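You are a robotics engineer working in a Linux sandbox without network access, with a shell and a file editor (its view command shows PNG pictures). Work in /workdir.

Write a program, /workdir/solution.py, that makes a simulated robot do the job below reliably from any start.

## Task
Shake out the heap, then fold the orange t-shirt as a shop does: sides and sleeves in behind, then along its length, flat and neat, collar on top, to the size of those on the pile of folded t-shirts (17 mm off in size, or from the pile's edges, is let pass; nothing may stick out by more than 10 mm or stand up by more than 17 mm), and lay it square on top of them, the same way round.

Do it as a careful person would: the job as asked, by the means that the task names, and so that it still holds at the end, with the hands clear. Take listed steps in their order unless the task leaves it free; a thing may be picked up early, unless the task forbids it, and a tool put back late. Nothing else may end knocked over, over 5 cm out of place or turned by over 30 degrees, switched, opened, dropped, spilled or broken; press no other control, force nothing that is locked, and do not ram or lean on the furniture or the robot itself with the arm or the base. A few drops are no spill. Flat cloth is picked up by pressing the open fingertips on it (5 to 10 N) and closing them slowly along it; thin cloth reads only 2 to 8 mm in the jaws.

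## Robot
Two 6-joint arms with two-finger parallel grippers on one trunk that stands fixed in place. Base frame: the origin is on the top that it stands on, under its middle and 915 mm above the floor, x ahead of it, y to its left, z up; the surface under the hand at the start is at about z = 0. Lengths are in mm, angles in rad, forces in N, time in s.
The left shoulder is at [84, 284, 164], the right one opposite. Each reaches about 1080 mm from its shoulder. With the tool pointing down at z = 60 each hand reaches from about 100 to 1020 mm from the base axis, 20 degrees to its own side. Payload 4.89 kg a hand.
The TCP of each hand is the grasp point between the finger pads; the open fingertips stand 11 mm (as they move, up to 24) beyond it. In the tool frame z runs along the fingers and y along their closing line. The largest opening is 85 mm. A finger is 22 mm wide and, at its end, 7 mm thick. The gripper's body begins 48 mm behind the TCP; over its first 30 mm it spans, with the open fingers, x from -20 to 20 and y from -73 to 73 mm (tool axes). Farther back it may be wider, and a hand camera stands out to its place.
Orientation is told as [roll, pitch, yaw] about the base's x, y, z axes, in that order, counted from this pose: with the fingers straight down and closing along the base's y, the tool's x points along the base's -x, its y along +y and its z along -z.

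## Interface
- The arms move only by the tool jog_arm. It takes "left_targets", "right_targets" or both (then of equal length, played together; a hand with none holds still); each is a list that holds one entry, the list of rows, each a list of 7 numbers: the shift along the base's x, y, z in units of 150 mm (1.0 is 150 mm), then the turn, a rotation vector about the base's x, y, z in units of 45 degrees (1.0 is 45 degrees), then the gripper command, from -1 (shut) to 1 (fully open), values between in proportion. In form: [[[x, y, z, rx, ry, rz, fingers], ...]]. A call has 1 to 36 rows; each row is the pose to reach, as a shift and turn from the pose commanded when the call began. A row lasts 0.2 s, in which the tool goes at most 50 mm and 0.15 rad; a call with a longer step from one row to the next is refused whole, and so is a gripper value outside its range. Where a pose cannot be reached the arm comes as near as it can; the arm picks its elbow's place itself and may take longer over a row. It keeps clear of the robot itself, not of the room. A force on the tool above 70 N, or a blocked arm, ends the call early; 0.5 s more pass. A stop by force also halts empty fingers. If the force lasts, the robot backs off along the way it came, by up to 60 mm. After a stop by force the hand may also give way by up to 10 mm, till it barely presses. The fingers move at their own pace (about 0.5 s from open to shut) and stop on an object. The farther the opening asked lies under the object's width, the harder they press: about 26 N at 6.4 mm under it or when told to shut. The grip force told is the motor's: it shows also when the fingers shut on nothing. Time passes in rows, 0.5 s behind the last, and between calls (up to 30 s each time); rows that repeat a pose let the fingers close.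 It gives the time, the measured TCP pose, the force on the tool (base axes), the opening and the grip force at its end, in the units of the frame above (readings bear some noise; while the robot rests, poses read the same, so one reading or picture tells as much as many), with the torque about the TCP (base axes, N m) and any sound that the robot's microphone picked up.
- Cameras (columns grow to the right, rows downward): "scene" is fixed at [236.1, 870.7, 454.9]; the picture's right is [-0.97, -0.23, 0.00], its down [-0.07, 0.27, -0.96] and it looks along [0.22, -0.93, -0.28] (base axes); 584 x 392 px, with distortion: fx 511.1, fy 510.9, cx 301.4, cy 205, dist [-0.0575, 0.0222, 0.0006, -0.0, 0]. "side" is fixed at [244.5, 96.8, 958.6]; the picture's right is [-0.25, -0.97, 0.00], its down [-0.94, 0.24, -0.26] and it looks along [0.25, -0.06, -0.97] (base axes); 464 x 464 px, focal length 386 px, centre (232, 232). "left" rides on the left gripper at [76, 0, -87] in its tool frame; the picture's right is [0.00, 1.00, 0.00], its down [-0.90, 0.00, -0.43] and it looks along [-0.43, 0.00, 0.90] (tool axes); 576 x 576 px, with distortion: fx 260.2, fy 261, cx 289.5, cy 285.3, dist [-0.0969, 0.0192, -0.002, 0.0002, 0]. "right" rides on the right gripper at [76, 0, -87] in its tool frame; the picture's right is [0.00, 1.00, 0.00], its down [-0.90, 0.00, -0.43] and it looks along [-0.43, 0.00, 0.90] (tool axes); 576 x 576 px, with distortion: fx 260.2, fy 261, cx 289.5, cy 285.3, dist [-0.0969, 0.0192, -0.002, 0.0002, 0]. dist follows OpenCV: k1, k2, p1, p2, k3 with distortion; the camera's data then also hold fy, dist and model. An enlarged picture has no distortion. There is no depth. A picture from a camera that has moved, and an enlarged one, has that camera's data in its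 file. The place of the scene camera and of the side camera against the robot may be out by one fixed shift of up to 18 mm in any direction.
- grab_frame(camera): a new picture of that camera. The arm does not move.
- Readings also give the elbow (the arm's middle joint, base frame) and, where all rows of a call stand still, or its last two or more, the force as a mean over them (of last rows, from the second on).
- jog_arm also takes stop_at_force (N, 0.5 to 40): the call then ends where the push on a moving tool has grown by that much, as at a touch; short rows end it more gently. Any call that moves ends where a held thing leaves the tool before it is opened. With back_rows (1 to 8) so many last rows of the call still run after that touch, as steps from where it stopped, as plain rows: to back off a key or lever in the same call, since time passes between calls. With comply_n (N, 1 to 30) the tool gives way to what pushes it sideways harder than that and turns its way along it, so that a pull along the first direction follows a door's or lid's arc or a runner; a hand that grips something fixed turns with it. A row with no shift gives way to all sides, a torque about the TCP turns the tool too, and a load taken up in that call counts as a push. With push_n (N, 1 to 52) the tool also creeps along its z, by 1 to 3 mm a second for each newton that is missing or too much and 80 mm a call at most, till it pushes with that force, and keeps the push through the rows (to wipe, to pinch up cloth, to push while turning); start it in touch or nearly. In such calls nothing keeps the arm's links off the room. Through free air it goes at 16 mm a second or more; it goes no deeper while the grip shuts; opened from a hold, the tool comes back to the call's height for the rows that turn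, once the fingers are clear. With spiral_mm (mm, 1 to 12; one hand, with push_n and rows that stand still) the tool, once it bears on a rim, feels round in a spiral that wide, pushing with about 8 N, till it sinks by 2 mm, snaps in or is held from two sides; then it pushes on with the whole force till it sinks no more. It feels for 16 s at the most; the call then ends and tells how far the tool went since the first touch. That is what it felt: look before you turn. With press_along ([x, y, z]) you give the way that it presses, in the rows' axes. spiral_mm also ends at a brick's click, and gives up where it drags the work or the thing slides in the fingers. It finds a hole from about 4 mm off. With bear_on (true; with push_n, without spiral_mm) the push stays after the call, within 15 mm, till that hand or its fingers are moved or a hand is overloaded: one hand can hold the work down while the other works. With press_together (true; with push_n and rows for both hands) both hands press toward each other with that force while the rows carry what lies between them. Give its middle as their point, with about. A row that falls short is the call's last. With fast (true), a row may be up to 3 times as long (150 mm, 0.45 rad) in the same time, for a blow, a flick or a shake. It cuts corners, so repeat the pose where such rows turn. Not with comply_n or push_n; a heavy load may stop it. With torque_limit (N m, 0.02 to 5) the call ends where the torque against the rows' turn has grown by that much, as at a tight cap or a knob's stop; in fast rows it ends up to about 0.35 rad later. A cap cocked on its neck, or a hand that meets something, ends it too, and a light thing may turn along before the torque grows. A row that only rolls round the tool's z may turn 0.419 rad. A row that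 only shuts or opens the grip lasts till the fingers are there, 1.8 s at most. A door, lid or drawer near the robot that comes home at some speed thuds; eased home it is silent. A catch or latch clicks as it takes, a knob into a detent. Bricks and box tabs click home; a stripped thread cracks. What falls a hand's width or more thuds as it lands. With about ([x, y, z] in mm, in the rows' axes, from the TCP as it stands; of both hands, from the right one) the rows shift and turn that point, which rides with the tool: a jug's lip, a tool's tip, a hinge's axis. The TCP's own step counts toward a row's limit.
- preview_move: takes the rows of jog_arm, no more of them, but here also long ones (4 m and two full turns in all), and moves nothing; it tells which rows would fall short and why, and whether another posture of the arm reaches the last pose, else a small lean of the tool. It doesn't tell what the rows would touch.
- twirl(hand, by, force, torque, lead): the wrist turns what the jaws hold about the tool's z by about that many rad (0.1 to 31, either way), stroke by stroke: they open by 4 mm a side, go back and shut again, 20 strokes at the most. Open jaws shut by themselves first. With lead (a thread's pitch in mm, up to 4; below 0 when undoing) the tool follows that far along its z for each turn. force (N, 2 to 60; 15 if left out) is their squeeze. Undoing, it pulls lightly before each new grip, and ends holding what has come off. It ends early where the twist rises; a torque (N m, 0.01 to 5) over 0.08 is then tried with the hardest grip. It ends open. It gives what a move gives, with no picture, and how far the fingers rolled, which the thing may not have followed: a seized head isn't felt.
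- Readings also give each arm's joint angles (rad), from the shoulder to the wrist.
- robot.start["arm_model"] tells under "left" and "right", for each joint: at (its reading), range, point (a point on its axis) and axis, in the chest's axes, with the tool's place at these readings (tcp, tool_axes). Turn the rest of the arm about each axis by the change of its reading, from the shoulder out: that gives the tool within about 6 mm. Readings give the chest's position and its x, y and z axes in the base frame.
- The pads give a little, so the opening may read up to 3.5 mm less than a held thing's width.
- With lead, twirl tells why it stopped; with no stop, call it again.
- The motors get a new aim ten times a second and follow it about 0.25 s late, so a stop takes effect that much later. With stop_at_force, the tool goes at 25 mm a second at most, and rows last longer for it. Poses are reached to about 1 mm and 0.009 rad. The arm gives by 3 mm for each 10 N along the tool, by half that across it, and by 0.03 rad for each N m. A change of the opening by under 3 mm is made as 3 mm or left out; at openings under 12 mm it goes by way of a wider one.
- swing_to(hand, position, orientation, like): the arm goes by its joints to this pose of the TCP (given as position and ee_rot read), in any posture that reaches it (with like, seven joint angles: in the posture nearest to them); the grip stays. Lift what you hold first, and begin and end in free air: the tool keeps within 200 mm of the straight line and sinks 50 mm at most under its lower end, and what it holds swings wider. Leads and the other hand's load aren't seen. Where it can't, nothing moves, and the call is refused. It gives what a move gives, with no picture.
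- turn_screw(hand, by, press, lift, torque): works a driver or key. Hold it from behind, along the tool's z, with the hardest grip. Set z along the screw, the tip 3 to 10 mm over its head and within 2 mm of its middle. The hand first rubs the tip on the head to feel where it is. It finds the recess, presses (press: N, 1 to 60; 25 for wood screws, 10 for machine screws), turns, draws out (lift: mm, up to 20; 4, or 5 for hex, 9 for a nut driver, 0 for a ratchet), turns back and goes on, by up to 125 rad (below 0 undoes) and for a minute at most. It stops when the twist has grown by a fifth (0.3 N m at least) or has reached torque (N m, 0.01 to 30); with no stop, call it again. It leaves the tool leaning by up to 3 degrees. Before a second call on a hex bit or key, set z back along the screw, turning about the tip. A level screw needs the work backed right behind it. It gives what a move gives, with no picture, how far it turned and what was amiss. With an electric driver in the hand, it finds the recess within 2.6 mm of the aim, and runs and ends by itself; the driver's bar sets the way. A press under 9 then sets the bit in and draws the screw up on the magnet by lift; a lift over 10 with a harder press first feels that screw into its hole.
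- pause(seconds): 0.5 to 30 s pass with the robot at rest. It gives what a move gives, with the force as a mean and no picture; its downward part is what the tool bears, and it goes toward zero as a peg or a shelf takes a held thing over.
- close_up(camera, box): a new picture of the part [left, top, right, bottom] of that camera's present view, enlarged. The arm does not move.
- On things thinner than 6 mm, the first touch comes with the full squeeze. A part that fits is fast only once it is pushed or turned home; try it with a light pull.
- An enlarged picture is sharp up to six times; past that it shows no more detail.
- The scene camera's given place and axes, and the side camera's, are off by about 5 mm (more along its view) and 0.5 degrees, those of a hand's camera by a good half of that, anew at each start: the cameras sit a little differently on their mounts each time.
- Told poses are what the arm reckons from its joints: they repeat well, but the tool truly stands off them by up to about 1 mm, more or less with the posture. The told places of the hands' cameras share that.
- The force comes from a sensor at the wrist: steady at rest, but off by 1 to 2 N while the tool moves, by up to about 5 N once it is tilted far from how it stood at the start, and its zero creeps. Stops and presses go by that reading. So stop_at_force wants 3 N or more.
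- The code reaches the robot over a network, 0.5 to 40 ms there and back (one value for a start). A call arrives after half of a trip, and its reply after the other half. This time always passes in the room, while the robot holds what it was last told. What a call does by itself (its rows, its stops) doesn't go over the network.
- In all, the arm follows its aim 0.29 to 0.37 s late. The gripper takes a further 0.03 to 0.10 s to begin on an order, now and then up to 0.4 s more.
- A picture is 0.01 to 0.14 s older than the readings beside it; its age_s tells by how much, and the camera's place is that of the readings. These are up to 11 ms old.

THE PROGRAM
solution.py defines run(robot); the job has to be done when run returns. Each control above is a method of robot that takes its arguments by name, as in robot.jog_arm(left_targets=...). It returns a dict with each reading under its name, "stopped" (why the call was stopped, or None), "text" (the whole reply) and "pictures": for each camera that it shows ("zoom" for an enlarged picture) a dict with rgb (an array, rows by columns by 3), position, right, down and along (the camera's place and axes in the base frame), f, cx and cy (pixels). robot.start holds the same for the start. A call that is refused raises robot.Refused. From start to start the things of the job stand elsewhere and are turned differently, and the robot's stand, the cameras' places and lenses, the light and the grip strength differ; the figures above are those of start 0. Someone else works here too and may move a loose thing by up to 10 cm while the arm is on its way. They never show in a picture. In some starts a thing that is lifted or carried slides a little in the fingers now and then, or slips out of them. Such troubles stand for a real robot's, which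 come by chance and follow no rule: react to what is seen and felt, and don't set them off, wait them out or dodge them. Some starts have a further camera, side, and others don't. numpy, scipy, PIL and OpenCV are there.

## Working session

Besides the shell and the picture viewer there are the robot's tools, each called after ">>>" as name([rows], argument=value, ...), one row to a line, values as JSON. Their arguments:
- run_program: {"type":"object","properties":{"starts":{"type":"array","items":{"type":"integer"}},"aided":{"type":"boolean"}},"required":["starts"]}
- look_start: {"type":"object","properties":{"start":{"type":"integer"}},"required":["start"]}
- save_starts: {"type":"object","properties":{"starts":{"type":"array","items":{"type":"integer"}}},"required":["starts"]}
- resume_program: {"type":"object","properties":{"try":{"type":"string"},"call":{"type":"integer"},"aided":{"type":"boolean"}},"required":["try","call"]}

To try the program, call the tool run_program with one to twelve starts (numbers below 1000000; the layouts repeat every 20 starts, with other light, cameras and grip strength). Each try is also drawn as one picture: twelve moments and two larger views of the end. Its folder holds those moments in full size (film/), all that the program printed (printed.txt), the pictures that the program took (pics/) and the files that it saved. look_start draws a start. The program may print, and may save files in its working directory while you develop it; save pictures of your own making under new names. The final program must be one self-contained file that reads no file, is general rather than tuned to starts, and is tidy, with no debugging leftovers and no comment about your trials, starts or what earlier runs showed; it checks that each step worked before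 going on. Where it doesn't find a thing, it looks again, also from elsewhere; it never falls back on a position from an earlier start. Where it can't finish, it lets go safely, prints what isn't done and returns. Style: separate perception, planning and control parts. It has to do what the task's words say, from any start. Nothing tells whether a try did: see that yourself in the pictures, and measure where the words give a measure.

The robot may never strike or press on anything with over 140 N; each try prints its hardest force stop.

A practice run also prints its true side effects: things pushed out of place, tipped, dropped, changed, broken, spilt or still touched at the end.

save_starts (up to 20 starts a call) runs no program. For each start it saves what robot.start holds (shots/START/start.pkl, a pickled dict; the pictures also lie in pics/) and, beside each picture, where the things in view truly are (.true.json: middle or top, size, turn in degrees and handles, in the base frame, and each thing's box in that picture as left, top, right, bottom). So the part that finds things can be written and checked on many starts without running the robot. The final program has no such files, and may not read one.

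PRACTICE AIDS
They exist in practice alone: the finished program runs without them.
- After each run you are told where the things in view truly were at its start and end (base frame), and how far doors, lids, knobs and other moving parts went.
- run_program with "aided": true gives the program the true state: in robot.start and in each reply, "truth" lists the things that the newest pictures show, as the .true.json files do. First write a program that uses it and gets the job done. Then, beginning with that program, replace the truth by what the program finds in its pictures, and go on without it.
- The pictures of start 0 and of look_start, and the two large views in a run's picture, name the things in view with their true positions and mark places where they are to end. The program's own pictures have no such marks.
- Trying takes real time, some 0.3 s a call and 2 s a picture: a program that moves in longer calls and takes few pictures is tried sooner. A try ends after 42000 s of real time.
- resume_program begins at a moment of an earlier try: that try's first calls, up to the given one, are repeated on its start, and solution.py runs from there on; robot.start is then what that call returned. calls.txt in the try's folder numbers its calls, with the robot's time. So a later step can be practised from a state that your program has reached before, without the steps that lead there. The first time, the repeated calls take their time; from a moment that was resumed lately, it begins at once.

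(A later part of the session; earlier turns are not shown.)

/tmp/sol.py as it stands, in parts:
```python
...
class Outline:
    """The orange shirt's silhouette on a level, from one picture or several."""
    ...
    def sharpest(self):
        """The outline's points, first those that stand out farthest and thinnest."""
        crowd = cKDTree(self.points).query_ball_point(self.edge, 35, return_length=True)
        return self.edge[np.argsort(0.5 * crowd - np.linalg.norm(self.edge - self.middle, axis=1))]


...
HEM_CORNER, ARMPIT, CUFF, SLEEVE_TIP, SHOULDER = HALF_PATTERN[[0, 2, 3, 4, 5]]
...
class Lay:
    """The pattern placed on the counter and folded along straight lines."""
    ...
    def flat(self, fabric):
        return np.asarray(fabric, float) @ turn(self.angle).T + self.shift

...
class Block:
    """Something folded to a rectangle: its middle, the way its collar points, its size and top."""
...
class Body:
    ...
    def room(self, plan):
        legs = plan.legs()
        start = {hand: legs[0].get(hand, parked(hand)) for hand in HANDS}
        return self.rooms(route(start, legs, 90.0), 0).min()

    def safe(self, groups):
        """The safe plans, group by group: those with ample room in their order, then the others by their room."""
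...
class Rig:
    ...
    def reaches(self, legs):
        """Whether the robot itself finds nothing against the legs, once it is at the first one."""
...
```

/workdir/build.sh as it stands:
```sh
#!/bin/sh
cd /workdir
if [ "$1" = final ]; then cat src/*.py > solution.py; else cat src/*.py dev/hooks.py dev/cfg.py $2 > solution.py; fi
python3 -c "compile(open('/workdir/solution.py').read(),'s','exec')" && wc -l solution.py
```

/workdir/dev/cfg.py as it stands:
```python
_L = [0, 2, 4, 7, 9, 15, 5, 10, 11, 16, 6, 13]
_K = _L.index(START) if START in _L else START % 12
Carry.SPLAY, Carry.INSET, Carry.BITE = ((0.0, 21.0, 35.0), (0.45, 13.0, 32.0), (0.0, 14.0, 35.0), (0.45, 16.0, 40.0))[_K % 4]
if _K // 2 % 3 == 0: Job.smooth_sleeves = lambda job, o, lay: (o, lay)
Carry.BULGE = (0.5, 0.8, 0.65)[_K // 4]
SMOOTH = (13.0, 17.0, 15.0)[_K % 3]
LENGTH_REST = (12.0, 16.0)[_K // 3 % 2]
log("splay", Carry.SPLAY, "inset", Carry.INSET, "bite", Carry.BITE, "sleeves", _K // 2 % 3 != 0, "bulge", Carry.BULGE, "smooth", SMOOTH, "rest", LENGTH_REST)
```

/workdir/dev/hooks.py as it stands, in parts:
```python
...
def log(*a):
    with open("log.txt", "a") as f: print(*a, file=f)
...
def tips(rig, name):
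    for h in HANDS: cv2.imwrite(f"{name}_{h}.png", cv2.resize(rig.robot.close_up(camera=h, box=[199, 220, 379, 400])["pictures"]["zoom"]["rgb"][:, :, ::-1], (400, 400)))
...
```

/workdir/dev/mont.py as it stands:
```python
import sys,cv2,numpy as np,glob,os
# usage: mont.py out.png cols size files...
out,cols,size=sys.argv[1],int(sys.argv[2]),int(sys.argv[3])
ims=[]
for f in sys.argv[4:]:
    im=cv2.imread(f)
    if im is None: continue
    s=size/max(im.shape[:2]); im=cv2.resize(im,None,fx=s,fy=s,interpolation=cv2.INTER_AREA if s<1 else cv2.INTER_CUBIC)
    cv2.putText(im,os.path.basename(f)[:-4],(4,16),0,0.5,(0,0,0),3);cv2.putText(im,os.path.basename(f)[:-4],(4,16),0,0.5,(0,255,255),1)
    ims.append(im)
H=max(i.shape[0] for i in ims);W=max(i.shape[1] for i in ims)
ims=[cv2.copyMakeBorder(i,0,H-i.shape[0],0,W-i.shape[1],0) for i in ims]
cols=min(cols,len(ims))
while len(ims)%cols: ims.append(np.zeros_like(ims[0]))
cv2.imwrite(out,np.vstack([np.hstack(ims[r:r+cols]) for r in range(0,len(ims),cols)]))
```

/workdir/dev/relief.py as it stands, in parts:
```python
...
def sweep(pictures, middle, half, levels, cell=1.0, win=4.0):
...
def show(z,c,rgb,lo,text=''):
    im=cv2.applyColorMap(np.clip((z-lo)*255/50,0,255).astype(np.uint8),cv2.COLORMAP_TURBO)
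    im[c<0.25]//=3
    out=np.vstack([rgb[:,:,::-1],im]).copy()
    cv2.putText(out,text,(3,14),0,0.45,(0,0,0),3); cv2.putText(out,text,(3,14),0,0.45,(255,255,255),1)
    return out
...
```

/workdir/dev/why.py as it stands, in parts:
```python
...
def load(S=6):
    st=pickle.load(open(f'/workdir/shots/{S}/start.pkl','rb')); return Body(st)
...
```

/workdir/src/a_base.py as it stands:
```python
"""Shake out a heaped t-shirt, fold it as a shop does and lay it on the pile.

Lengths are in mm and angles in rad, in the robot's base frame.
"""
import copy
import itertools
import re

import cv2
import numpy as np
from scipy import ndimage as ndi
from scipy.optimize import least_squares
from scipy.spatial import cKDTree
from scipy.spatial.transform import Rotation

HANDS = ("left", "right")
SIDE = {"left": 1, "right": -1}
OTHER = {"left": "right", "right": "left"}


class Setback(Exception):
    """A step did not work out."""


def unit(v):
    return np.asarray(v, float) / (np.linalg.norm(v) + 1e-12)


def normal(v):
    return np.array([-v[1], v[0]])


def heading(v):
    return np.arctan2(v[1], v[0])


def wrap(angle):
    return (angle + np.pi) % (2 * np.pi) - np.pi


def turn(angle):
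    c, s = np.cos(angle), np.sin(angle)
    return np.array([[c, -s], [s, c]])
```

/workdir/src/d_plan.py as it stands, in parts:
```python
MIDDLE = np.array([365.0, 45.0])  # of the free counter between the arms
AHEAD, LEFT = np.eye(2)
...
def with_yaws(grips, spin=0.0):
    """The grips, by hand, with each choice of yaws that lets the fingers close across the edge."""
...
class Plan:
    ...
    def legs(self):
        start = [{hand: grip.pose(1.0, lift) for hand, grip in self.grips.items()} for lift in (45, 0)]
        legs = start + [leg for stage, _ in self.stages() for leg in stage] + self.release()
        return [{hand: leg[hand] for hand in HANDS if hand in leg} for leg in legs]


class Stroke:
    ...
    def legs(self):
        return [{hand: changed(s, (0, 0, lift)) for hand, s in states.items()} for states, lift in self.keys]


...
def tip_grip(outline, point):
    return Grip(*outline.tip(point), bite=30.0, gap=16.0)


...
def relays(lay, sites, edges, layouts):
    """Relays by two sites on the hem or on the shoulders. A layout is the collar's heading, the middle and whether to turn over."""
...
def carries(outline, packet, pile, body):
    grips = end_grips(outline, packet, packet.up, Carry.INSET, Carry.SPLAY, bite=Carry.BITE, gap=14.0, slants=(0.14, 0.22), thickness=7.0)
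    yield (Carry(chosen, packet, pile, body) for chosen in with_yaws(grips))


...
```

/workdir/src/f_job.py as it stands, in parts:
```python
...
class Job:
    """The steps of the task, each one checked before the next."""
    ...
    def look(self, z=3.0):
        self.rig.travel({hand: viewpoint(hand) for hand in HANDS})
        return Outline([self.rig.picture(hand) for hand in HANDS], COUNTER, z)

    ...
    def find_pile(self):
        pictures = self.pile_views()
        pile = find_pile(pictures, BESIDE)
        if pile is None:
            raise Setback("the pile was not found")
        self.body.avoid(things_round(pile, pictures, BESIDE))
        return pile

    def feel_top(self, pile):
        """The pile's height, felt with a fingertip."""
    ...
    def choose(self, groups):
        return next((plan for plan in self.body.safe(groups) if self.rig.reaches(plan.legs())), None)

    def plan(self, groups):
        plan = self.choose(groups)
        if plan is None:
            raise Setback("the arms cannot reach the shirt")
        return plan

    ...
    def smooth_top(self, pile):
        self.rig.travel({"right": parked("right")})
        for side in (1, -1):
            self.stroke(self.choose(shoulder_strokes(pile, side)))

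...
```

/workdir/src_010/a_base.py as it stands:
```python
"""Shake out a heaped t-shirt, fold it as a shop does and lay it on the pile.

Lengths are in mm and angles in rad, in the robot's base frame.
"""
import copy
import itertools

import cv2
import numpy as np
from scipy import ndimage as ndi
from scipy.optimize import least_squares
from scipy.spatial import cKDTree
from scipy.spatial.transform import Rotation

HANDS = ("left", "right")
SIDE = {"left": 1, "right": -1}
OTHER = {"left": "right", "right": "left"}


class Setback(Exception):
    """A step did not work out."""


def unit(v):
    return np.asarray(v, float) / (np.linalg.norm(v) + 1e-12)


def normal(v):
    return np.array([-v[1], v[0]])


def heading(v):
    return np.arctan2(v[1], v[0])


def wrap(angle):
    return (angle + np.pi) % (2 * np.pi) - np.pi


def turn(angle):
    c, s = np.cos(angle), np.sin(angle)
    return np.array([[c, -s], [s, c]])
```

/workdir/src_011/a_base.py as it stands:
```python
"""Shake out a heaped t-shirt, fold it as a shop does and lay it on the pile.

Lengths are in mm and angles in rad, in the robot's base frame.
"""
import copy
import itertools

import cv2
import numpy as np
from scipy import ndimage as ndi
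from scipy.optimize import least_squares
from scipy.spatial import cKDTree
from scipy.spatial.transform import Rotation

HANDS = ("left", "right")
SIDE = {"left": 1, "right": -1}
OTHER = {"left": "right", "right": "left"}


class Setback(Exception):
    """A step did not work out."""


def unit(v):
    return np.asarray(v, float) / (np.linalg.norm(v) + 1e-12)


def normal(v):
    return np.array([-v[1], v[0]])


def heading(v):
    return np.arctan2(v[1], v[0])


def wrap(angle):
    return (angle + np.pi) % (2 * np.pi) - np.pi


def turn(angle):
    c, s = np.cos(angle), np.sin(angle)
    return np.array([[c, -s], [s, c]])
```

>>> run_program(starts=[0,2,4,7,9,15,5,10,11,16,6,13], aided=true)

```text
start 0: the program ran to its end; ended at 11 s after 12 calls; force stops 0; side effects: none; picture: runs/012_start0/film.png
truly, at the start (base frame, mm): orange t-shirt middle [358.0, 80.0, 35.0], its own corners (two of the hem, then the upper outer ends) [[402.0, 73.0, 1.0], [352.0, 53.0, 2.0], [242.0, 70.0, 1.0], [398.0, 138.0, 1.0]], the middle of its top edge [329.0, 81.0, 56.0], 18% lying open; salad spinner lid middle [578.0, 530.0, 148.0], turned to -0.0 degrees (shut 0.0, open 100.0); salad spinner crank middle [580.0, 375.0, 69.0], turned to -0.0 degrees (shut 0.0, open 360.0); nutcracker lever middle [832.0, 358.0, 245.0], turned to 85.0 degrees (shut 0.0, open 85.0); salad spinner basket middle [580.0, 530.0, 63.0], turned to 0.0 degrees (shut 0.0, open 90.0); salad spinner middle [580.0, 522.0, 70.0], turned -90.0 degrees; paper towel roll middle [792.0, 495.0, 140.0], turned -3.0 degrees; walnut middle [680.0, 289.0, 14.0], turned -80.0 degrees; sealed box of foil sheets middle [765.0, -100.0, 45.0], turned -76.0 degrees; ramekin middle [592.0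, -240.0, 23.0], turned -102.0 degrees; walnut middle [697.0, 217.0, 14.0], turned -59.0 degrees; walnut middle [674.0, 141.0, 14.0], turned 8.0 degrees; nutcracker middle [825.0, 255.0, 37.0], turned -4.0 degrees; folded blue t-shirt middle [299.0, 514.0, 31.0], turned -85.0 degrees; folded green t-shirt middle [304.0, 513.0, 10.0], turned -86.0 degrees
truly, at the end (base frame, mm): orange t-shirt middle [358.0, 80.0, 35.0], its own corners (two of the hem, then the upper outer ends) [[402.0, 73.0, 1.0], [352.0, 53.0, 2.0], [242.0, 70.0, 1.0], [398.0, 138.0, 1.0]], the middle of its top edge [329.0, 81.0, 56.0], 18% lying open
truly, parts that move: salad spinner lid turns from 0 (shut) to 100 (open) degrees: -0 at the start, -0 to -0 on the way, -0 at the end; salad spinner crank turns from 0 (shut) to 360 (open) degrees: -0 at the start, -0 to -0 on the way, -0 at the end; nutcracker lever turns from 0 (shut) to 85 (open) degrees: 85 at the start, 85 to 85 on the way, 85 at the end; salad spinner basket turns from 0 (shut) to 90 (open) degrees: 0 at the start, 0 to 0 on the way, 0 at the end; hand coffee mill crank turns from 0 (shut) to 360 (open) degrees: 0 at the start, 0 to 0 on the way, 0 at the end; hand coffee mill grounds drawer slides from 0 (shut) to 75 (open) mm: 0 at the start, 0 to 0 on the way, 0 at the end
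error

start 2: the program ran to its end; ended at 14 s after 12 calls; force stops 0; side effects: none; picture: runs/012_start2/film.png
truly, at the start (base frame, mm): orange t-shirt middle [354.0, 77.0, 32.0], its own corners (two of the hem, then the upper outer ends) [[350.0, 156.0, 1.0], [358.0, 84.0, 1.0], [256.0, 28.0, 1.0], [431.0, 132.0, 1.0]], the middle of its top edge [332.0, -7.0, 5.0], 21% lying open; salad spinner lid middle [578.0, 530.0, 148.0], turned to -0.0 degrees (shut 0.0, open 100.0); salad spinner crank middle [580.0, 375.0, 69.0], turned to -0.0 degrees (shut 0.0, open 360.0); salad spinner basket middle [580.0, 530.0, 63.0], turned to 0.0 degrees (shut 0.0, open 90.0); salad spinner middle [580.0, 522.0, 70.0], turned -90.0 degrees; nutcracker lever middle [825.0, 384.0, 245.0], turned to 85.0 degrees (shut 0.0, open 85.0); ramekin middle [571.0, -223.0, 23.0], turned -116.0 degrees; paper towel roll middle [810.0, 509.0, 140.0], turned -2.0 degrees; sealed box of foil sheets middle [765.0, -100.0, 45.0], turned -76.0 degrees; walnut middle [658.0, 289.0, 14.0], turned -74.0 degrees; walnut middle [694.0, 209.0, 14.0], turned -62.0 degrees; folded blue t-shirt middle [273.0, 518.0, 31.0], turned -109.0 degrees; rinsed brussels sprout middle [782.0, 624.0, 16.0], turned 5.0 degrees; hand coffee mill crank middle [465.0, 810.0, 169.0], turned to 0.0 degrees (shut 0.0, open 360.0); folded green t-shirt middle [272.0, 514.0, 10.0], turned -111.0 degrees; nutcracker middle [826.0, 281.0, 37.0], turned 1.0 degrees
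truly, at the end (base frame, mm): orange t-shirt middle [354.0, 77.0, 32.0], its own corners (two of the hem, then the upper outer ends) [[350.0, 156.0, 1.0], [358.0, 84.0, 1.0], [256.0, 28.0, 1.0], [431.0, 132.0, 1.0]], the middle of its top edge [332.0, -7.0, 5.0], 21% lying open
truly, parts that move: salad spinner lid turns from 0 (shut) to 100 (open) degrees: -0 at the start, -0 to -0 on the way, -0 at the end; salad spinner crank turns from 0 (shut) to 360 (open) degrees: -0 at the start, -0 to -0 on the way, -0 at the end; salad spinner basket turns from 0 (shut) to 90 (open) degrees: 0 at the start, 0 to 0 on the way, 0 at the end; nutcracker lever turns from 0 (shut) to 85 (open) degrees: 85 at the start, 85 to 85 on the way, 85 at the end; hand coffee mill crank turns from 0 (shut) to 360 (open) degrees: 0 at the start, 0 to 0 on the way, 0 at the end; hand coffee mill grounds drawer slides from 0 (shut) to 75 (open) mm: 0 at the start, 0 to 0 on the way, 0 at the end
error

start 4: the program ran to its end; ended at 12 s after 12 calls; force stops 0; side effects: none; picture: runs/012_start4/film.png
truly, at the start (base frame, mm): orange t-shirt middle [332.0, 80.0, 35.0], its own corners (two of the hem, then the upper outer ends) [[288.0, 87.0, 1.0], [338.0, 107.0, 2.0], [448.0, 89.0, 1.0], [292.0, 22.0, 1.0]], the middle of its top edge [362.0, 79.0, 56.0], 18% lying open; salad spinner lid middle [578.0, 530.0, 148.0], turned to -0.0 degrees (shut 0.0, open 100.0); salad spinner crank middle [580.0, 375.0, 69.0], turned to -0.0 degrees (shut 0.0, open 360.0); salad spinner basket middle [580.0, 530.0, 63.0], turned to 0.0 degrees (shut 0.0, open 90.0); salad spinner middle [580.0, 522.0, 70.0], turned -90.0 degrees; nutcracker lever middle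 [827.0, 362.0, 245.0], turned to 85.0 degrees (shut 0.0, open 85.0); walnut middle [665.0, 292.0, 14.0], turned -57.0 degrees; sealed box of foil sheets middle [765.0, -100.0, 45.0], turned -76.0 degrees; paper towel roll middle [809.0, 497.0, 140.0], turned -1.0 degrees; ramekin middle [540.0, -270.0, 23.0], turned -103.0 degrees; walnut middle [687.0, 141.0, 14.0], turned 1.0 degrees; walnut middle [686.0, 211.0, 14.0], turned -31.0 degrees; folded blue t-shirt middle [284.0, 533.0, 31.0], turned -103.0 degrees; folded green t-shirt middle [284.0, 525.0, 10.0], turned -105.0 degrees; nutcracker middle [826.0, 259.0, 37.0], turned -1.0 degrees
truly, at the end (base frame, mm): orange t-shirt middle [332.0, 80.0, 35.0], its own corners (two of the hem, then the upper outer ends) [[288.0, 87.0, 1.0], [338.0, 107.0, 2.0], [448.0, 89.0, 1.0], [292.0, 22.0, 1.0]], the middle of its top edge [362.0, 79.0, 56.0], 18% lying open
truly, parts that move: salad spinner lid turns from 0 (shut) to 100 (open) degrees: -0 at the start, -0 to -0 on the way, -0 at the end; salad spinner crank turns from 0 (shut) to 360 (open) degrees: -0 at the start, -0 to -0 on the way, -0 at the end; salad spinner basket turns from 0 (shut) to 90 (open) degrees: 0 at the start, 0 to 0 on the way, 0 at the end; nutcracker lever turns from 0 (shut) to 85 (open) degrees: 85 at the start, 85 to 85 on the way, 85 at the end; hand coffee mill crank turns from 0 (shut) to 360 (open) degrees: 0 at the start, 0 to 0 on the way, 0 at the end; hand coffee mill grounds drawer slides from 0 (shut) to 75 (open) mm: 0 at the start, 0 to 0 on the way, 0 at the end
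error

start 7: the program ran to its end; ended at 12 s after 12 calls; force stops 0; side effects: none; picture: runs/012_start7/film.png
truly, at the start (base frame, mm): orange t-shirt middle [336.0, 83.0, 32.0], its own corners (two of the hem, then the upper outer ends) [[340.0, 4.0, 1.0], [332.0, 76.0, 1.0], [434.0, 132.0, 1.0], [259.0, 28.0, 1.0]], the middle of its top edge [358.0, 167.0, 5.0], 21% lying open; salad spinner lid middle [578.0, 530.0, 148.0], turned to -0.0 degrees (shut 0.0, open 100.0); salad spinner crank middle [580.0, 375.0, 69.0], turned to -0.0 degrees (shut 0.0, open 360.0); salad spinner basket middle [580.0, 530.0, 63.0], turned to 0.0 degrees (shut 0.0, open 90.0); salad spinner middle [580.0, 522.0, 70.0], turned -90.0 degrees; nutcracker lever middle [824.0, 374.0, 245.0], turned to 85.0 degrees (shut 0.0, open 85.0); paper towel roll middle [790.0, 501.0, 140.0], turned -1.0 degrees; sealed box of foil sheets middle [765.0, -100.0, 45.0], turned -76.0 degrees; ramekin middle [582.0, -240.0, 23.0], turned -79.0 degrees; folded blue t-shirt middle [305.0, 506.0, 31.0], turned -86.0 degrees; walnut middle [707.0, 128.0, 14.0], turned -10.0 degrees; hand coffee mill crank middle [465.0, 810.0, 169.0], turned to 0.0 degrees (shut 0.0, open 360.0); walnut middle [659.0, 272.0, 14.0], turned -75.0 degrees; folded green t-shirt middle [309.0, 504.0, 10.0], turned -87.0 degrees; walnut middle [687.0, 206.0, 14.0], turned -50.0 degrees
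truly, at the end (base frame, mm): orange t-shirt middle [336.0, 83.0, 32.0], its own corners (two of the hem, then the upper outer ends) [[340.0, 4.0, 1.0], [332.0, 76.0, 1.0], [434.0, 132.0, 1.0], [259.0, 28.0, 1.0]], the middle of its top edge [358.0, 167.0, 5.0], 21% lying open
truly, parts that move: salad spinner lid turns from 0 (shut) to 100 (open) degrees: -0 at the start, -0 to -0 on the way, -0 at the end; salad spinner crank turns from 0 (shut) to 360 (open) degrees: -0 at the start, -0 to -0 on the way, -0 at the end; salad spinner basket turns from 0 (shut) to 90 (open) degrees: 0 at the start, 0 to 0 on the way, 0 at the end; nutcracker lever turns from 0 (shut) to 85 (open) degrees: 85 at the start, 85 to 85 on the way, 85 at the end; hand coffee mill crank turns from 0 (shut) to 360 (open) degrees: 0 at the start, 0 to 0 on the way, 0 at the end; hand coffee mill grounds drawer slides from 0 (shut) to 75 (open) mm: 0 at the start, 0 to 0 on the way, 0 at the end
error

start 9: the program ran to its end; ended at 11 s after 12 calls; force stops 0; side effects: none; picture: runs/012_start9/film.png
truly, at the start (base frame, mm): orange t-shirt middle [358.0, 80.0, 35.0], its own corners (two of the hem, then the upper outer ends) [[402.0, 73.0, 1.0], [352.0, 53.0, 2.0], [242.0, 71.0, 1.0], [398.0, 138.0, 1.0]], the middle of its top edge [329.0, 81.0, 56.0], 18% lying open; nutcracker lever middle [816.0, 350.0, 245.0], turned to 85.0 degrees (shut 0.0, open 85.0); salad spinner crank middle [580.0, 375.0, 69.0], turned to -0.0 degrees (shut 0.0, open 360.0); salad spinner lid middle [578.0, 530.0, 148.0], turned to -0.0 degrees (shut 0.0, open 100.0); paper towel roll middle [805.0, 501.0, 140.0], turned -10.0 degrees; salad spinner middle [580.0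, 522.0, 70.0], turned -90.0 degrees; salad spinner basket middle [580.0, 530.0, 63.0], turned to 0.0 degrees (shut 0.0, open 90.0); walnut middle [684.0, 279.0, 14.0], turned -67.0 degrees; walnut middle [687.0, 206.0, 14.0], turned -50.0 degrees; nutcracker middle [815.0, 247.0, 37.0], turned -1.0 degrees; walnut middle [673.0, 136.0, 14.0], turned -9.0 degrees; ramekin middle [582.0, -243.0, 23.0], turned -65.0 degrees; sealed box of foil sheets middle [765.0, -100.0, 45.0], turned -76.0 degrees; folded blue t-shirt middle [291.0, 510.0, 31.0], turned -96.0 degrees; folded green t-shirt middle [292.0, 500.0, 10.0], turned -97.0 degrees
truly, at the end (base frame, mm): orange t-shirt middle [358.0, 80.0, 35.0], its own corners (two of the hem, then the upper outer ends) [[402.0, 73.0, 1.0], [352.0, 53.0, 2.0], [242.0, 71.0, 1.0], [398.0, 138.0, 1.0]], the middle of its top edge [329.0, 81.0, 56.0], 18% lying open
truly, parts that move: nutcracker lever turns from 0 (shut) to 85 (open) degrees: 85 at the start, 85 to 85 on the way, 85 at the end; salad spinner crank turns from 0 (shut) to 360 (open) degrees: -0 at the start, -0 to -0 on the way, -0 at the end; salad spinner lid turns from 0 (shut) to 100 (open) degrees: -0 at the start, -0 to -0 on the way, -0 at the end; salad spinner basket turns from 0 (shut) to 90 (open) degrees: 0 at the start, 0 to 0 on the way, 0 at the end; hand coffee mill crank turns from 0 (shut) to 360 (open) degrees: 0 at the start, 0 to 0 on the way, 0 at the end; hand coffee mill grounds drawer slides from 0 (shut) to 75 (open) mm: 0 at the start, 0 to 0 on the way, 0 at the end
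error

start 15: the program ran to its end; ended at 12 s after 12 calls; force stops 0; side effects: none; picture: runs/012_start15/film.png
truly, at the start (base frame, mm): orange t-shirt middle [354.0, 77.0, 32.0], its own corners (two of the hem, then the upper outer ends) [[350.0, 156.0, 1.0], [358.0, 84.0, 1.0], [256.0, 28.0, 1.0], [431.0, 132.0, 1.0]], the middle of its top edge [332.0, -7.0, 5.0], 21% lying open; salad spinner lid middle [578.0, 530.0, 148.0], turned to -0.0 degrees (shut 0.0, open 100.0); salad spinner crank middle [580.0, 375.0, 69.0], turned to -0.0 degrees (shut 0.0, open 360.0); nutcracker lever middle [834.0, 361.0, 245.0], turned to 85.0 degrees (shut 0.0, open 85.0); ramekin middle [584.0, -208.0, 23.0], turned -97.0 degrees; salad spinner basket middle [580.0, 530.0, 63.0], turned to 0.0 degrees (shut 0.0, open 90.0); salad spinner middle [580.0, 522.0, 70.0], turned -90.0 degrees; sealed box of foil sheets middle [765.0, -100.0, 45.0], turned -76.0 degrees; walnut middle [664.0, 280.0, 14.0], turned -88.0 degrees; walnut middle [670.0, 212.0, 14.0], turned -55.0 degrees; paper towel roll middle [846.0, 499.0, 140.0], turned 1.0 degrees; folded blue t-shirt middle [305.0, 526.0, 31.0], turned -92.0 degrees; folded green t-shirt middle [306.0, 520.0, 10.0], turned -93.0 degrees; walnut middle [674.0, 145.0, 14.0], turned -11.0 degrees
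truly, at the end (base frame, mm): orange t-shirt middle [354.0, 77.0, 32.0], its own corners (two of the hem, then the upper outer ends) [[350.0, 156.0, 1.0], [358.0, 84.0, 1.0], [256.0, 28.0, 1.0], [431.0, 132.0, 1.0]], the middle of its top edge [332.0, -7.0, 5.0], 21% lying open
truly, parts that move: salad spinner lid turns from 0 (shut) to 100 (open) degrees: -0 at the start, -0 to -0 on the way, -0 at the end; salad spinner crank turns from 0 (shut) to 360 (open) degrees: -0 at the start, -0 to -0 on the way, -0 at the end; nutcracker lever turns from 0 (shut) to 85 (open) degrees: 85 at the start, 85 to 85 on the way, 85 at the end; salad spinner basket turns from 0 (shut) to 90 (open) degrees: 0 at the start, 0 to 0 on the way, 0 at the end; hand coffee mill crank turns from 0 (shut) to 360 (open) degrees: 0 at the start, 0 to 0 on the way, 0 at the end; hand coffee mill grounds drawer slides from 0 (shut) to 75 (open) mm: 0 at the start, 0 to 0 on the way, 0 at the end
error

start 5: the program ran to its end; ended at 13 s after 12 calls; force stops 0; side effects: none; picture: runs/012_start5/film.png
truly, at the start (base frame, mm): orange t-shirt middle [332.0, 80.0, 35.0], its own corners (two of the hem, then the upper outer ends) [[288.0, 87.0, 1.0], [338.0, 107.0, 2.0], [448.0, 89.0, 1.0], [292.0, 22.0, 1.0]], the middle of its top edge [362.0, 79.0, 56.0], 18% lying open; salad spinner crank middle [580.0, 375.0, 69.0], turned to -0.0 degrees (shut 0.0, open 360.0); salad spinner lid middle [578.0, 530.0, 148.0], turned to -0.0 degrees (shut 0.0, open 100.0); salad spinner middle [580.0, 522.0, 70.0], turned -90.0 degrees; salad spinner basket middle [580.0, 530.0, 63.0], turned to 0.0 degrees (shut 0.0, open 90.0); nutcracker lever middle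 [835.0, 382.0, 245.0], turned to 85.0 degrees (shut 0.0, open 85.0); sealed box of foil sheets middle [765.0, -100.0, 45.0], turned -76.0 degrees; ramekin middle [554.0, -256.0, 23.0], turned -72.0 degrees; walnut middle [662.0, 122.0, 14.0], turned -21.0 degrees; walnut middle [704.0, 273.0, 14.0], turned -111.0 degrees; walnut middle [687.0, 206.0, 14.0], turned -50.0 degrees; folded blue t-shirt middle [300.0, 500.0, 31.0], turned -100.0 degrees; paper towel roll middle [819.0, 512.0, 140.0], turned 2.0 degrees; folded green t-shirt middle [300.0, 489.0, 10.0], turned -101.0 degrees
truly, at the end (base frame, mm): orange t-shirt middle [332.0, 80.0, 35.0], its own corners (two of the hem, then the upper outer ends) [[288.0, 87.0, 1.0], [338.0, 107.0, 2.0], [448.0, 89.0, 1.0], [292.0, 22.0, 1.0]], the middle of its top edge [362.0, 79.0, 56.0], 18% lying open
truly, parts that move: salad spinner crank turns from 0 (shut) to 360 (open) degrees: -0 at the start, -0 to -0 on the way, -0 at the end; salad spinner lid turns from 0 (shut) to 100 (open) degrees: -0 at the start, -0 to -0 on the way, -0 at the end; salad spinner basket turns from 0 (shut) to 90 (open) degrees: 0 at the start, 0 to 0 on the way, 0 at the end; nutcracker lever turns from 0 (shut) to 85 (open) degrees: 85 at the start, 85 to 85 on the way, 85 at the end; hand coffee mill crank turns from 0 (shut) to 360 (open) degrees: 0 at the start, 0 to 0 on the way, 0 at the end; hand coffee mill grounds drawer slides from 0 (shut) to 75 (open) mm: 0 at the start, 0 to 0 on the way, 0 at the end
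error

start 10: the program ran to its end; ended at 13 s after 12 calls; force stops 0; side effects: none; picture: runs/012_start10/film.png
truly, at the start (base frame, mm): orange t-shirt middle [336.0, 83.0, 32.0], its own corners (two of the hem, then the upper outer ends) [[340.0, 4.0, 1.0], [332.0, 76.0, 1.0], [434.0, 132.0, 1.0], [259.0, 28.0, 1.0]], the middle of its top edge [358.0, 167.0, 5.0], 21% lying open; salad spinner lid middle [578.0, 530.0, 148.0], turned to -0.0 degrees (shut 0.0, open 100.0); salad spinner crank middle [580.0, 375.0, 69.0], turned to -0.0 degrees (shut 0.0, open 360.0); salad spinner basket middle [580.0, 530.0, 63.0], turned to 0.0 degrees (shut 0.0, open 90.0); salad spinner middle [580.0, 522.0, 70.0], turned -90.0 degrees; nutcracker lever middle [829.0, 372.0, 245.0], turned to 85.0 degrees (shut 0.0, open 85.0); ramekin middle [586.0, -217.0, 23.0], turned -89.0 degrees; paper towel roll middle [817.0, 499.0, 140.0], turned -1.0 degrees; sealed box of foil sheets middle [765.0, -100.0, 45.0], turned -76.0 degrees; folded blue t-shirt middle [304.0, 499.0, 31.0], turned -86.0 degrees; walnut middle [697.0, 273.0, 14.0], turned -78.0 degrees; folded green t-shirt middle [309.0, 497.0, 10.0], turned -87.0 degrees; walnut middle [687.0, 206.0, 14.0], turned -50.0 degrees
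truly, at the end (base frame, mm): orange t-shirt middle [336.0, 83.0, 32.0], its own corners (two of the hem, then the upper outer ends) [[340.0, 4.0, 1.0], [332.0, 76.0, 1.0], [434.0, 132.0, 1.0], [259.0, 28.0, 1.0]], the middle of its top edge [358.0, 167.0, 5.0], 21% lying open
truly, parts that move: salad spinner lid turns from 0 (shut) to 100 (open) degrees: -0 at the start, -0 to -0 on the way, -0 at the end; salad spinner crank turns from 0 (shut) to 360 (open) degrees: -0 at the start, -0 to -0 on the way, -0 at the end; salad spinner basket turns from 0 (shut) to 90 (open) degrees: 0 at the start, 0 to 0 on the way, 0 at the end; nutcracker lever turns from 0 (shut) to 85 (open) degrees: 85 at the start, 85 to 85 on the way, 85 at the end; hand coffee mill crank turns from 0 (shut) to 360 (open) degrees: 0 at the start, 0 to 0 on the way, 0 at the end; hand coffee mill grounds drawer slides from 0 (shut) to 75 (open) mm: 0 at the start, 0 to 0 on the way, 0 at the end
error

start 11: the program ran to its end; ended at 13 s after 12 calls; force stops 0; side effects: none; picture: runs/012_start11/film.png
truly, at the start (base frame, mm): orange t-shirt middle [358.0, 80.0, 35.0], its own corners (two of the hem, then the upper outer ends) [[402.0, 73.0, 1.0], [352.0, 53.0, 2.0], [242.0, 71.0, 1.0], [398.0, 138.0, 1.0]], the middle of its top edge [329.0, 81.0, 56.0], 18% lying open; salad spinner lid middle [578.0, 530.0, 148.0], turned to -0.0 degrees (shut 0.0, open 100.0); salad spinner crank middle [580.0, 375.0, 69.0], turned to -0.0 degrees (shut 0.0, open 360.0); ramekin middle [569.0, -214.0, 23.0], turned -85.0 degrees; salad spinner basket middle [580.0, 530.0, 63.0], turned to 0.0 degrees (shut 0.0, open 90.0); salad spinner middle [580.0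, 522.0, 70.0], turned -90.0 degrees; nutcracker lever middle [819.0, 367.0, 245.0], turned to 85.0 degrees (shut 0.0, open 85.0); sealed box of foil sheets middle [765.0, -100.0, 45.0], turned -76.0 degrees; walnut middle [698.0, 286.0, 14.0], turned -73.0 degrees; paper towel roll middle [832.0, 502.0, 140.0], turned -1.0 degrees; walnut middle [666.0, 214.0, 14.0], turned -40.0 degrees; folded blue t-shirt middle [283.0, 502.0, 31.0], turned -100.0 degrees; folded green t-shirt middle [284.0, 491.0, 10.0], turned -101.0 degrees; walnut middle [663.0, 153.0, 14.0], turned -6.0 degrees; nutcracker middle [817.0, 264.0, 37.0], turned -1.0 degrees
truly, at the end (base frame, mm): orange t-shirt middle [358.0, 80.0, 35.0], its own corners (two of the hem, then the upper outer ends) [[402.0, 73.0, 1.0], [352.0, 53.0, 2.0], [242.0, 71.0, 1.0], [398.0, 138.0, 1.0]], the middle of its top edge [329.0, 81.0, 56.0], 18% lying open
truly, parts that move: salad spinner lid turns from 0 (shut) to 100 (open) degrees: -0 at the start, -0 to -0 on the way, -0 at the end; salad spinner crank turns from 0 (shut) to 360 (open) degrees: -0 at the start, -0 to -0 on the way, -0 at the end; salad spinner basket turns from 0 (shut) to 90 (open) degrees: 0 at the start, 0 to 0 on the way, 0 at the end; nutcracker lever turns from 0 (shut) to 85 (open) degrees: 85 at the start, 85 to 85 on the way, 85 at the end; hand coffee mill crank turns from 0 (shut) to 360 (open) degrees: 0 at the start, 0 to 0 on the way, 0 at the end; hand coffee mill grounds drawer slides from 0 (shut) to 75 (open) mm: 0 at the start, 0 to 0 on the way, 0 at the end
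error

start 16: the program ran to its end; ended at 12 s after 12 calls; force stops 0; side effects: none; picture: runs/012_start16/film.png
truly, at the start (base frame, mm): orange t-shirt middle [354.0, 77.0, 32.0], its own corners (two of the hem, then the upper outer ends) [[350.0, 156.0, 1.0], [358.0, 84.0, 1.0], [256.0, 28.0, 1.0], [431.0, 132.0, 1.0]], the middle of its top edge [332.0, -7.0, 5.0], 21% lying open; salad spinner crank middle [580.0, 375.0, 69.0], turned to -0.0 degrees (shut 0.0, open 360.0); salad spinner lid middle [578.0, 530.0, 148.0], turned to -0.0 degrees (shut 0.0, open 100.0); walnut middle [664.0, 290.0, 14.0], turned -97.0 degrees; nutcracker lever middle [821.0, 363.0, 245.0], turned to 85.0 degrees (shut 0.0, open 85.0); salad spinner middle [580.0, 522.0, 70.0], turned -90.0 degrees; salad spinner basket middle [580.0, 530.0, 63.0], turned to 0.0 degrees (shut 0.0, open 90.0); walnut middle [678.0, 212.0, 14.0], turned -16.0 degrees; walnut middle [691.0, 154.0, 14.0], turned -8.0 degrees; paper towel roll middle [808.0, 501.0, 140.0], turned 2.0 degrees; sealed box of foil sheets middle [765.0, -100.0, 45.0], turned -76.0 degrees; ramekin middle [575.0, -257.0, 23.0], turned -84.0 degrees; nutcracker middle [822.0, 260.0, 37.0], turned 0.0 degrees; folded blue t-shirt middle [275.0, 532.0, 31.0], turned -67.0 degrees; folded green t-shirt middle [278.0, 527.0, 10.0], turned -69.0 degrees
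truly, at the end (base frame, mm): orange t-shirt middle [354.0, 77.0, 32.0], its own corners (two of the hem, then the upper outer ends) [[350.0, 156.0, 1.0], [358.0, 84.0, 1.0], [256.0, 28.0, 1.0], [431.0, 132.0, 1.0]], the middle of its top edge [332.0, -7.0, 5.0], 21% lying open
truly, parts that move: salad spinner crank turns from 0 (shut) to 360 (open) degrees: -0 at the start, -0 to -0 on the way, -0 at the end; salad spinner lid turns from 0 (shut) to 100 (open) degrees: -0 at the start, -0 to -0 on the way, -0 at the end; nutcracker lever turns from 0 (shut) to 85 (open) degrees: 85 at the start, 85 to 85 on the way, 85 at the end; salad spinner basket turns from 0 (shut) to 90 (open) degrees: 0 at the start, 0 to 0 on the way, 0 at the end; hand coffee mill crank turns from 0 (shut) to 360 (open) degrees: 0 at the start, 0 to 0 on the way, 0 at the end; hand coffee mill grounds drawer slides from 0 (shut) to 75 (open) mm: 0 at the start, 0 to 0 on the way, 0 at the end
error

start 6: the program ran to its end; ended at 13 s after 12 calls; force stops 0; side effects: none; picture: runs/012_start6/film.png
truly, at the start (base frame, mm): orange t-shirt middle [332.0, 80.0, 35.0], its own corners (two of the hem, then the upper outer ends) [[288.0, 87.0, 1.0], [338.0, 107.0, 2.0], [448.0, 89.0, 1.0], [292.0, 22.0, 1.0]], the middle of its top edge [362.0, 79.0, 56.0], 18% lying open; ramekin middle [559.0, -247.0, 23.0], turned -75.0 degrees; sealed box of foil sheets middle [765.0, -100.0, 45.0], turned -76.0 degrees; salad spinner crank middle [580.0, 375.0, 69.0], turned to -0.0 degrees (shut 0.0, open 360.0); salad spinner lid middle [578.0, 530.0, 148.0], turned to -0.0 degrees (shut 0.0, open 100.0); salad spinner basket middle [580.0, 530.0, 63.0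], turned to 0.0 degrees (shut 0.0, open 90.0); salad spinner middle [580.0, 522.0, 70.0], turned -90.0 degrees; nutcracker lever middle [838.0, 363.0, 245.0], turned to 85.0 degrees (shut 0.0, open 85.0); walnut middle [677.0, 279.0, 14.0], turned -73.0 degrees; folded blue t-shirt middle [270.0, 503.0, 31.0], turned -89.0 degrees; walnut middle [687.0, 206.0, 14.0], turned -50.0 degrees; walnut middle [658.0, 144.0, 14.0], turned -5.0 degrees; folded green t-shirt middle [272.0, 498.0, 10.0], turned -91.0 degrees
truly, at the end (base frame, mm): orange t-shirt middle [332.0, 80.0, 35.0], its own corners (two of the hem, then the upper outer ends) [[288.0, 87.0, 1.0], [338.0, 107.0, 2.0], [448.0, 89.0, 1.0], [292.0, 22.0, 1.0]], the middle of its top edge [362.0, 79.0, 56.0], 18% lying open
truly, parts that move: salad spinner crank turns from 0 (shut) to 360 (open) degrees: -0 at the start, -0 to -0 on the way, -0 at the end; salad spinner lid turns from 0 (shut) to 100 (open) degrees: -0 at the start, -0 to -0 on the way, -0 at the end; salad spinner basket turns from 0 (shut) to 90 (open) degrees: 0 at the start, 0 to 0 on the way, 0 at the end; nutcracker lever turns from 0 (shut) to 85 (open) degrees: 85 at the start, 85 to 85 on the way, 85 at the end; hand coffee mill crank turns from 0 (shut) to 360 (open) degrees: 0 at the start, 0 to 0 on the way, 0 at the end; hand coffee mill grounds drawer slides from 0 (shut) to 75 (open) mm: 0 at the start, 0 to 0 on the way, 0 at the end
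error

start 13: the program ran to its end; ended at 13 s after 12 calls; force stops 0; side effects: none; picture: runs/012_start13/film.png
truly, at the start (base frame, mm): orange t-shirt middle [336.0, 83.0, 32.0], its own corners (two of the hem, then the upper outer ends) [[340.0, 4.0, 1.0], [332.0, 76.0, 1.0], [434.0, 132.0, 1.0], [259.0, 28.0, 1.0]], the middle of its top edge [358.0, 167.0, 5.0], 21% lying open; salad spinner lid middle [578.0, 530.0, 148.0], turned to -0.0 degrees (shut 0.0, open 100.0); salad spinner crank middle [580.0, 375.0, 69.0], turned to -0.0 degrees (shut 0.0, open 360.0); salad spinner basket middle [580.0, 530.0, 63.0], turned to 0.0 degrees (shut 0.0, open 90.0); salad spinner middle [580.0, 522.0, 70.0], turned -90.0 degrees; nutcracker lever middle [810.0, 358.0, 245.0], turned to 85.0 degrees (shut 0.0, open 85.0); paper towel roll middle [800.0, 485.0, 140.0], turned -2.0 degrees; ramekin middle [552.0, -221.0, 23.0], turned -81.0 degrees; sealed box of foil sheets middle [765.0, -100.0, 45.0], turned -76.0 degrees; walnut middle [684.0, 271.0, 14.0], turned -82.0 degrees; walnut middle [675.0, 124.0, 14.0], turned -18.0 degrees; walnut middle [687.0, 206.0, 14.0], turned -50.0 degrees; folded blue t-shirt middle [296.0, 527.0, 31.0], turned -106.0 degrees; hand coffee mill crank middle [465.0, 810.0, 169.0], turned to 0.0 degrees (shut 0.0, open 360.0); folded green t-shirt middle [295.0, 521.0, 10.0], turned -108.0 degrees; nutcracker middle [814.0, 255.0, 37.0], turned 2.0 degrees
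truly, at the end (base frame, mm): orange t-shirt middle [336.0, 83.0, 32.0], its own corners (two of the hem, then the upper outer ends) [[340.0, 4.0, 1.0], [332.0, 76.0, 1.0], [434.0, 132.0, 1.0], [259.0, 28.0, 1.0]], the middle of its top edge [358.0, 167.0, 5.0], 21% lying open
truly, parts that move: salad spinner lid turns from 0 (shut) to 100 (open) degrees: -0 at the start, -0 to -0 on the way, -0 at the end; salad spinner crank turns from 0 (shut) to 360 (open) degrees: -0 at the start, -0 to -0 on the way, -0 at the end; salad spinner basket turns from 0 (shut) to 90 (open) degrees: 0 at the start, 0 to 0 on the way, 0 at the end; nutcracker lever turns from 0 (shut) to 85 (open) degrees: 85 at the start, 85 to 85 on the way, 85 at the end; hand coffee mill crank turns from 0 (shut) to 360 (open) degrees: 0 at the start, 0 to 0 on the way, 0 at the end; hand coffee mill grounds drawer slides from 0 (shut) to 75 (open) mm: 0 at the start, 0 to 0 on the way, 0 at the end
error
```

```bash
cd /workdir && tail -8 runs/012_start0/log.txt | cut -c1-200
```

```text
  File "solution.py", line 903, in reaches
    text = self.robot.preview_move(**{hand + "_targets": [rows[hand]] for hand in HANDS})["text"]
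           ~~~~~~~~~~~~~~~~~~~~~~~^^^^^^^^^^^^^^^^^^^^^^^^^^^^^^^^^^^^^^^^^^^^^^^^^^^^^^^
  File "solution.py", line 1167, in f
    if r.get("stopped") or bad: log("    !!", s.n, f"t={r['clock']:.1f}", (r.get("stopped") or "")[:150], *[b[:170] for b in bad])
                                                        ~^^^^^^^^^
KeyError: 'clock'
```

```bash
cd /workdir && sed -i "s/f\"t={r\['clock'\]:.1f}\", (r.get(\"stopped\")/k[:7], r.get('clock'), (r.get(\"stopped\")/" dev/hooks.py && cat > dev/smoke.py <<'EOF'
def _do(job):
    pile = job.find_pile(); pile.top = job.feel_top(pile); log("top", pile.top)
    o = job.look(); plan = job.plan(map(Dangle, with_yaws({"right": tip_grip(o, tip)})) for tip in o.sharpest()[:3])
    lay = Lay(np.radians(86), (0, 0)); lay.shift = np.array([355, 8.0]) - lay.flat((0, -218))
    hem = [(HEM_CORNER - [15, 0]) * [side, 1] for side in (1, -1)]; edges = [lay.flat(s) for s in hem]
    for layout in ((1.47, np.array([370, 35.0]), False), (-1.47, np.array([365, 60.0]), False), (np.pi, MIDDLE, False)):
        p = next(job.body.safe(relays(lay, hem, edges, [layout]))); log("relay", layout, job.body.room(p), job.rig.reaches(p.legs()))
    class Box:
        def __init__(s, b): s.b = b
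        def depth(s, P):
            d = np.asarray(P) - s.b.middle; return np.minimum(s.b.length / 2 - abs(d @ s.b.up), s.b.width / 2 - abs(d @ s.b.left))
        rim = Outline.rim
    pk = Block(np.array([262., 45]), -AHEAD, 190, 222)
    log("carry", job.choose(carries(Box(pk), pk, pile, job.body)))
    tips(job.rig, "tips0"); job.smooth_top(pile)
Job.do = _do
EOF
./build.sh dev dev/smoke.py
```

```text
1307 solution.py
```

>>> run_program(starts=[2], aided=true)

```text
start 2: the program ran to its end; ended at 14 s after 13 calls; force stops 0; side effects: none; picture: runs/013_start2/film.png
truly, at the start (base frame, mm): orange t-shirt middle [354.0, 77.0, 32.0], its own corners (two of the hem, then the upper outer ends) [[350.0, 156.0, 1.0], [358.0, 84.0, 1.0], [256.0, 28.0, 1.0], [431.0, 132.0, 1.0]], the middle of its top edge [332.0, -7.0, 5.0], 21% lying open; salad spinner lid middle [578.0, 530.0, 148.0], turned to -0.0 degrees (shut 0.0, open 100.0); salad spinner crank middle [580.0, 375.0, 69.0], turned to -0.0 degrees (shut 0.0, open 360.0); salad spinner basket middle [580.0, 530.0, 63.0], turned to 0.0 degrees (shut 0.0, open 90.0); salad spinner middle [580.0, 522.0, 70.0], turned -90.0 degrees; nutcracker lever middle [825.0, 384.0, 245.0], turned to 85.0 degrees (shut 0.0, open 85.0); ramekin middle [571.0, -223.0, 23.0], turned -116.0 degrees; paper towel roll middle [810.0, 509.0, 140.0], turned -2.0 degrees; sealed box of foil sheets middle [765.0, -100.0, 45.0], turned -76.0 degrees; walnut middle [658.0, 289.0, 14.0], turned -74.0 degrees; walnut middle [694.0, 209.0, 14.0], turned -62.0 degrees; folded blue t-shirt middle [273.0, 518.0, 31.0], turned -109.0 degrees; rinsed brussels sprout middle [782.0, 624.0, 16.0], turned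 5.0 degrees; hand coffee mill crank middle [465.0, 810.0, 169.0], turned to 0.0 degrees (shut 0.0, open 360.0); folded green t-shirt middle [272.0, 514.0, 10.0], turned -111.0 degrees; nutcracker middle [826.0, 281.0, 37.0], turned 1.0 degrees
truly, at the end (base frame, mm): orange t-shirt middle [354.0, 77.0, 32.0], its own corners (two of the hem, then the upper outer ends) [[350.0, 156.0, 1.0], [358.0, 84.0, 1.0], [256.0, 28.0, 1.0], [431.0, 132.0, 1.0]], the middle of its top edge [332.0, -7.0, 5.0], 21% lying open
truly, parts that move: salad spinner lid turns from 0 (shut) to 100 (open) degrees: -0 at the start, -0 to -0 on the way, -0 at the end; salad spinner crank turns from 0 (shut) to 360 (open) degrees: -0 at the start, -0 to -0 on the way, -0 at the end; salad spinner basket turns from 0 (shut) to 90 (open) degrees: 0 at the start, 0 to 0 on the way, 0 at the end; nutcracker lever turns from 0 (shut) to 85 (open) degrees: 85 at the start, 85 to 85 on the way, 85 at the end; hand coffee mill crank turns from 0 (shut) to 360 (open) degrees: 0 at the start, 0 to 0 on the way, 0 at the end; hand coffee mill grounds drawer slides from 0 (shut) to 75 (open) mm: 0 at the start, 0 to 0 on the way, 0 at the end
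error
```

```bash
cd /workdir && grep -v truth runs/013_start2/log.txt | cut -c1-330; cat > dev/scans.py <<'EOF'
# scans.py out run names(comma) starts... : relief montage
import sys,pickle,os
__name__='x'; exec(open('/workdir/dev/relief.py').read())
out,run,names=sys.argv[1:4]; rows=[]
for name in names.split(','):
    ims=[]
    for S in sys.argv[4:]:
        f=f'/workdir/runs/{run}_start{S}/{name}.pkl'; cache=f[:-4]+'_relief.png'
        if not os.path.exists(f): ims.append(np.zeros((560,280,3),np.uint8)); continue
        if not os.path.exists(cache):
            m,P=pickle.load(open(f,'rb')); lo=42 if m[2]>40 else 0
            z,c,rgb,pts=sweep(P,m[:2],140,np.arange(-3,lo+62,1.0),win=3.0)
            z=ndi.median_filter(z,7); r=rgb.astype(float)
            k=ndi.binary_erosion(ndi.binary_fill_holes(ndi.binary_closing((r[...,0]>1.65*r[...,1]),iterations=3)),iterations=5)&(c>0.35)&(z>lo+2)
            q=np.percentile(z[k],[50,90,99.5])-lo if k.sum()>100 else np.zeros(3)
            cv2.imwrite(cache,show(z,c,rgb,lo,f's{S} {name} {q.round().astype(int)}'))
        ims.append(cv2.imread(cache))
    rows.append(np.hstack(ims))
cv2.imwrite(out,np.vstack(rows))
EOF
python3 dev/scans.py /tmp/a.png 013 laid 2 && python3 dev/mont.py /tmp/m.png 2 500 /tmp/a.png runs/013_start2/tips0_left.png
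```

```text
splay 0.45 inset 13.0 bite 32.0 sleeves False bulge 0.5 smooth 17.0 rest 12.0
pile [274. 515.] -18.9 182 230 32.0 [([273.0, 518.0, 31.0], -19.0, 0), ([272.0, 514.0, 10.0], -21.0, 0)]
    !! 6 jog_arm 8.9 stopped in row 6 (left hand): the force on the tool changed by as much as was asked; the commanded pose now lies on the row's line, as far along as th
top 42.39999999999999
    !! 12 preview None  every row is in reach
    room 57 {'right': 118}
  v1 s2 v1  Dangle
    !! 13 preview None  left hand would fall short: row 17, 18 (row 17: the arm would meet the other arm; short by 14.0 mm and 0.0 rad; another posture of the arm reaches the last pose) right hand would fall short: row 17, 18 (row 17: the arm would meet the other arm; short by 22.0 mm and 0.035 rad; another posture of the arm re
    preview refuses
relay (1.47, array([370.,  35.]), False) 26.648652626059473 False
Traceback (most recent call last):
  File "solution.py", line 1280, in run
    try: _run(Spy(robot))
         ~~~~^^^^^^^^^^^^
  File "solution.py", line 1134, in run
    job.do()
    ~~~~~~^^
  File "solution.py", line 1298, in _do
    p = next(job.body.safe(relays(lay, hem, edges, [layout]))); log("relay", layout, job.body.room(p), job.rig.reaches(p.legs()))
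StopIteration
[ WARN:0@0.013] global loadsave.cpp:275 findDecoder imread_('runs/013_start2/tips0_left.png'): can't open/read file: check file path/integrity
```

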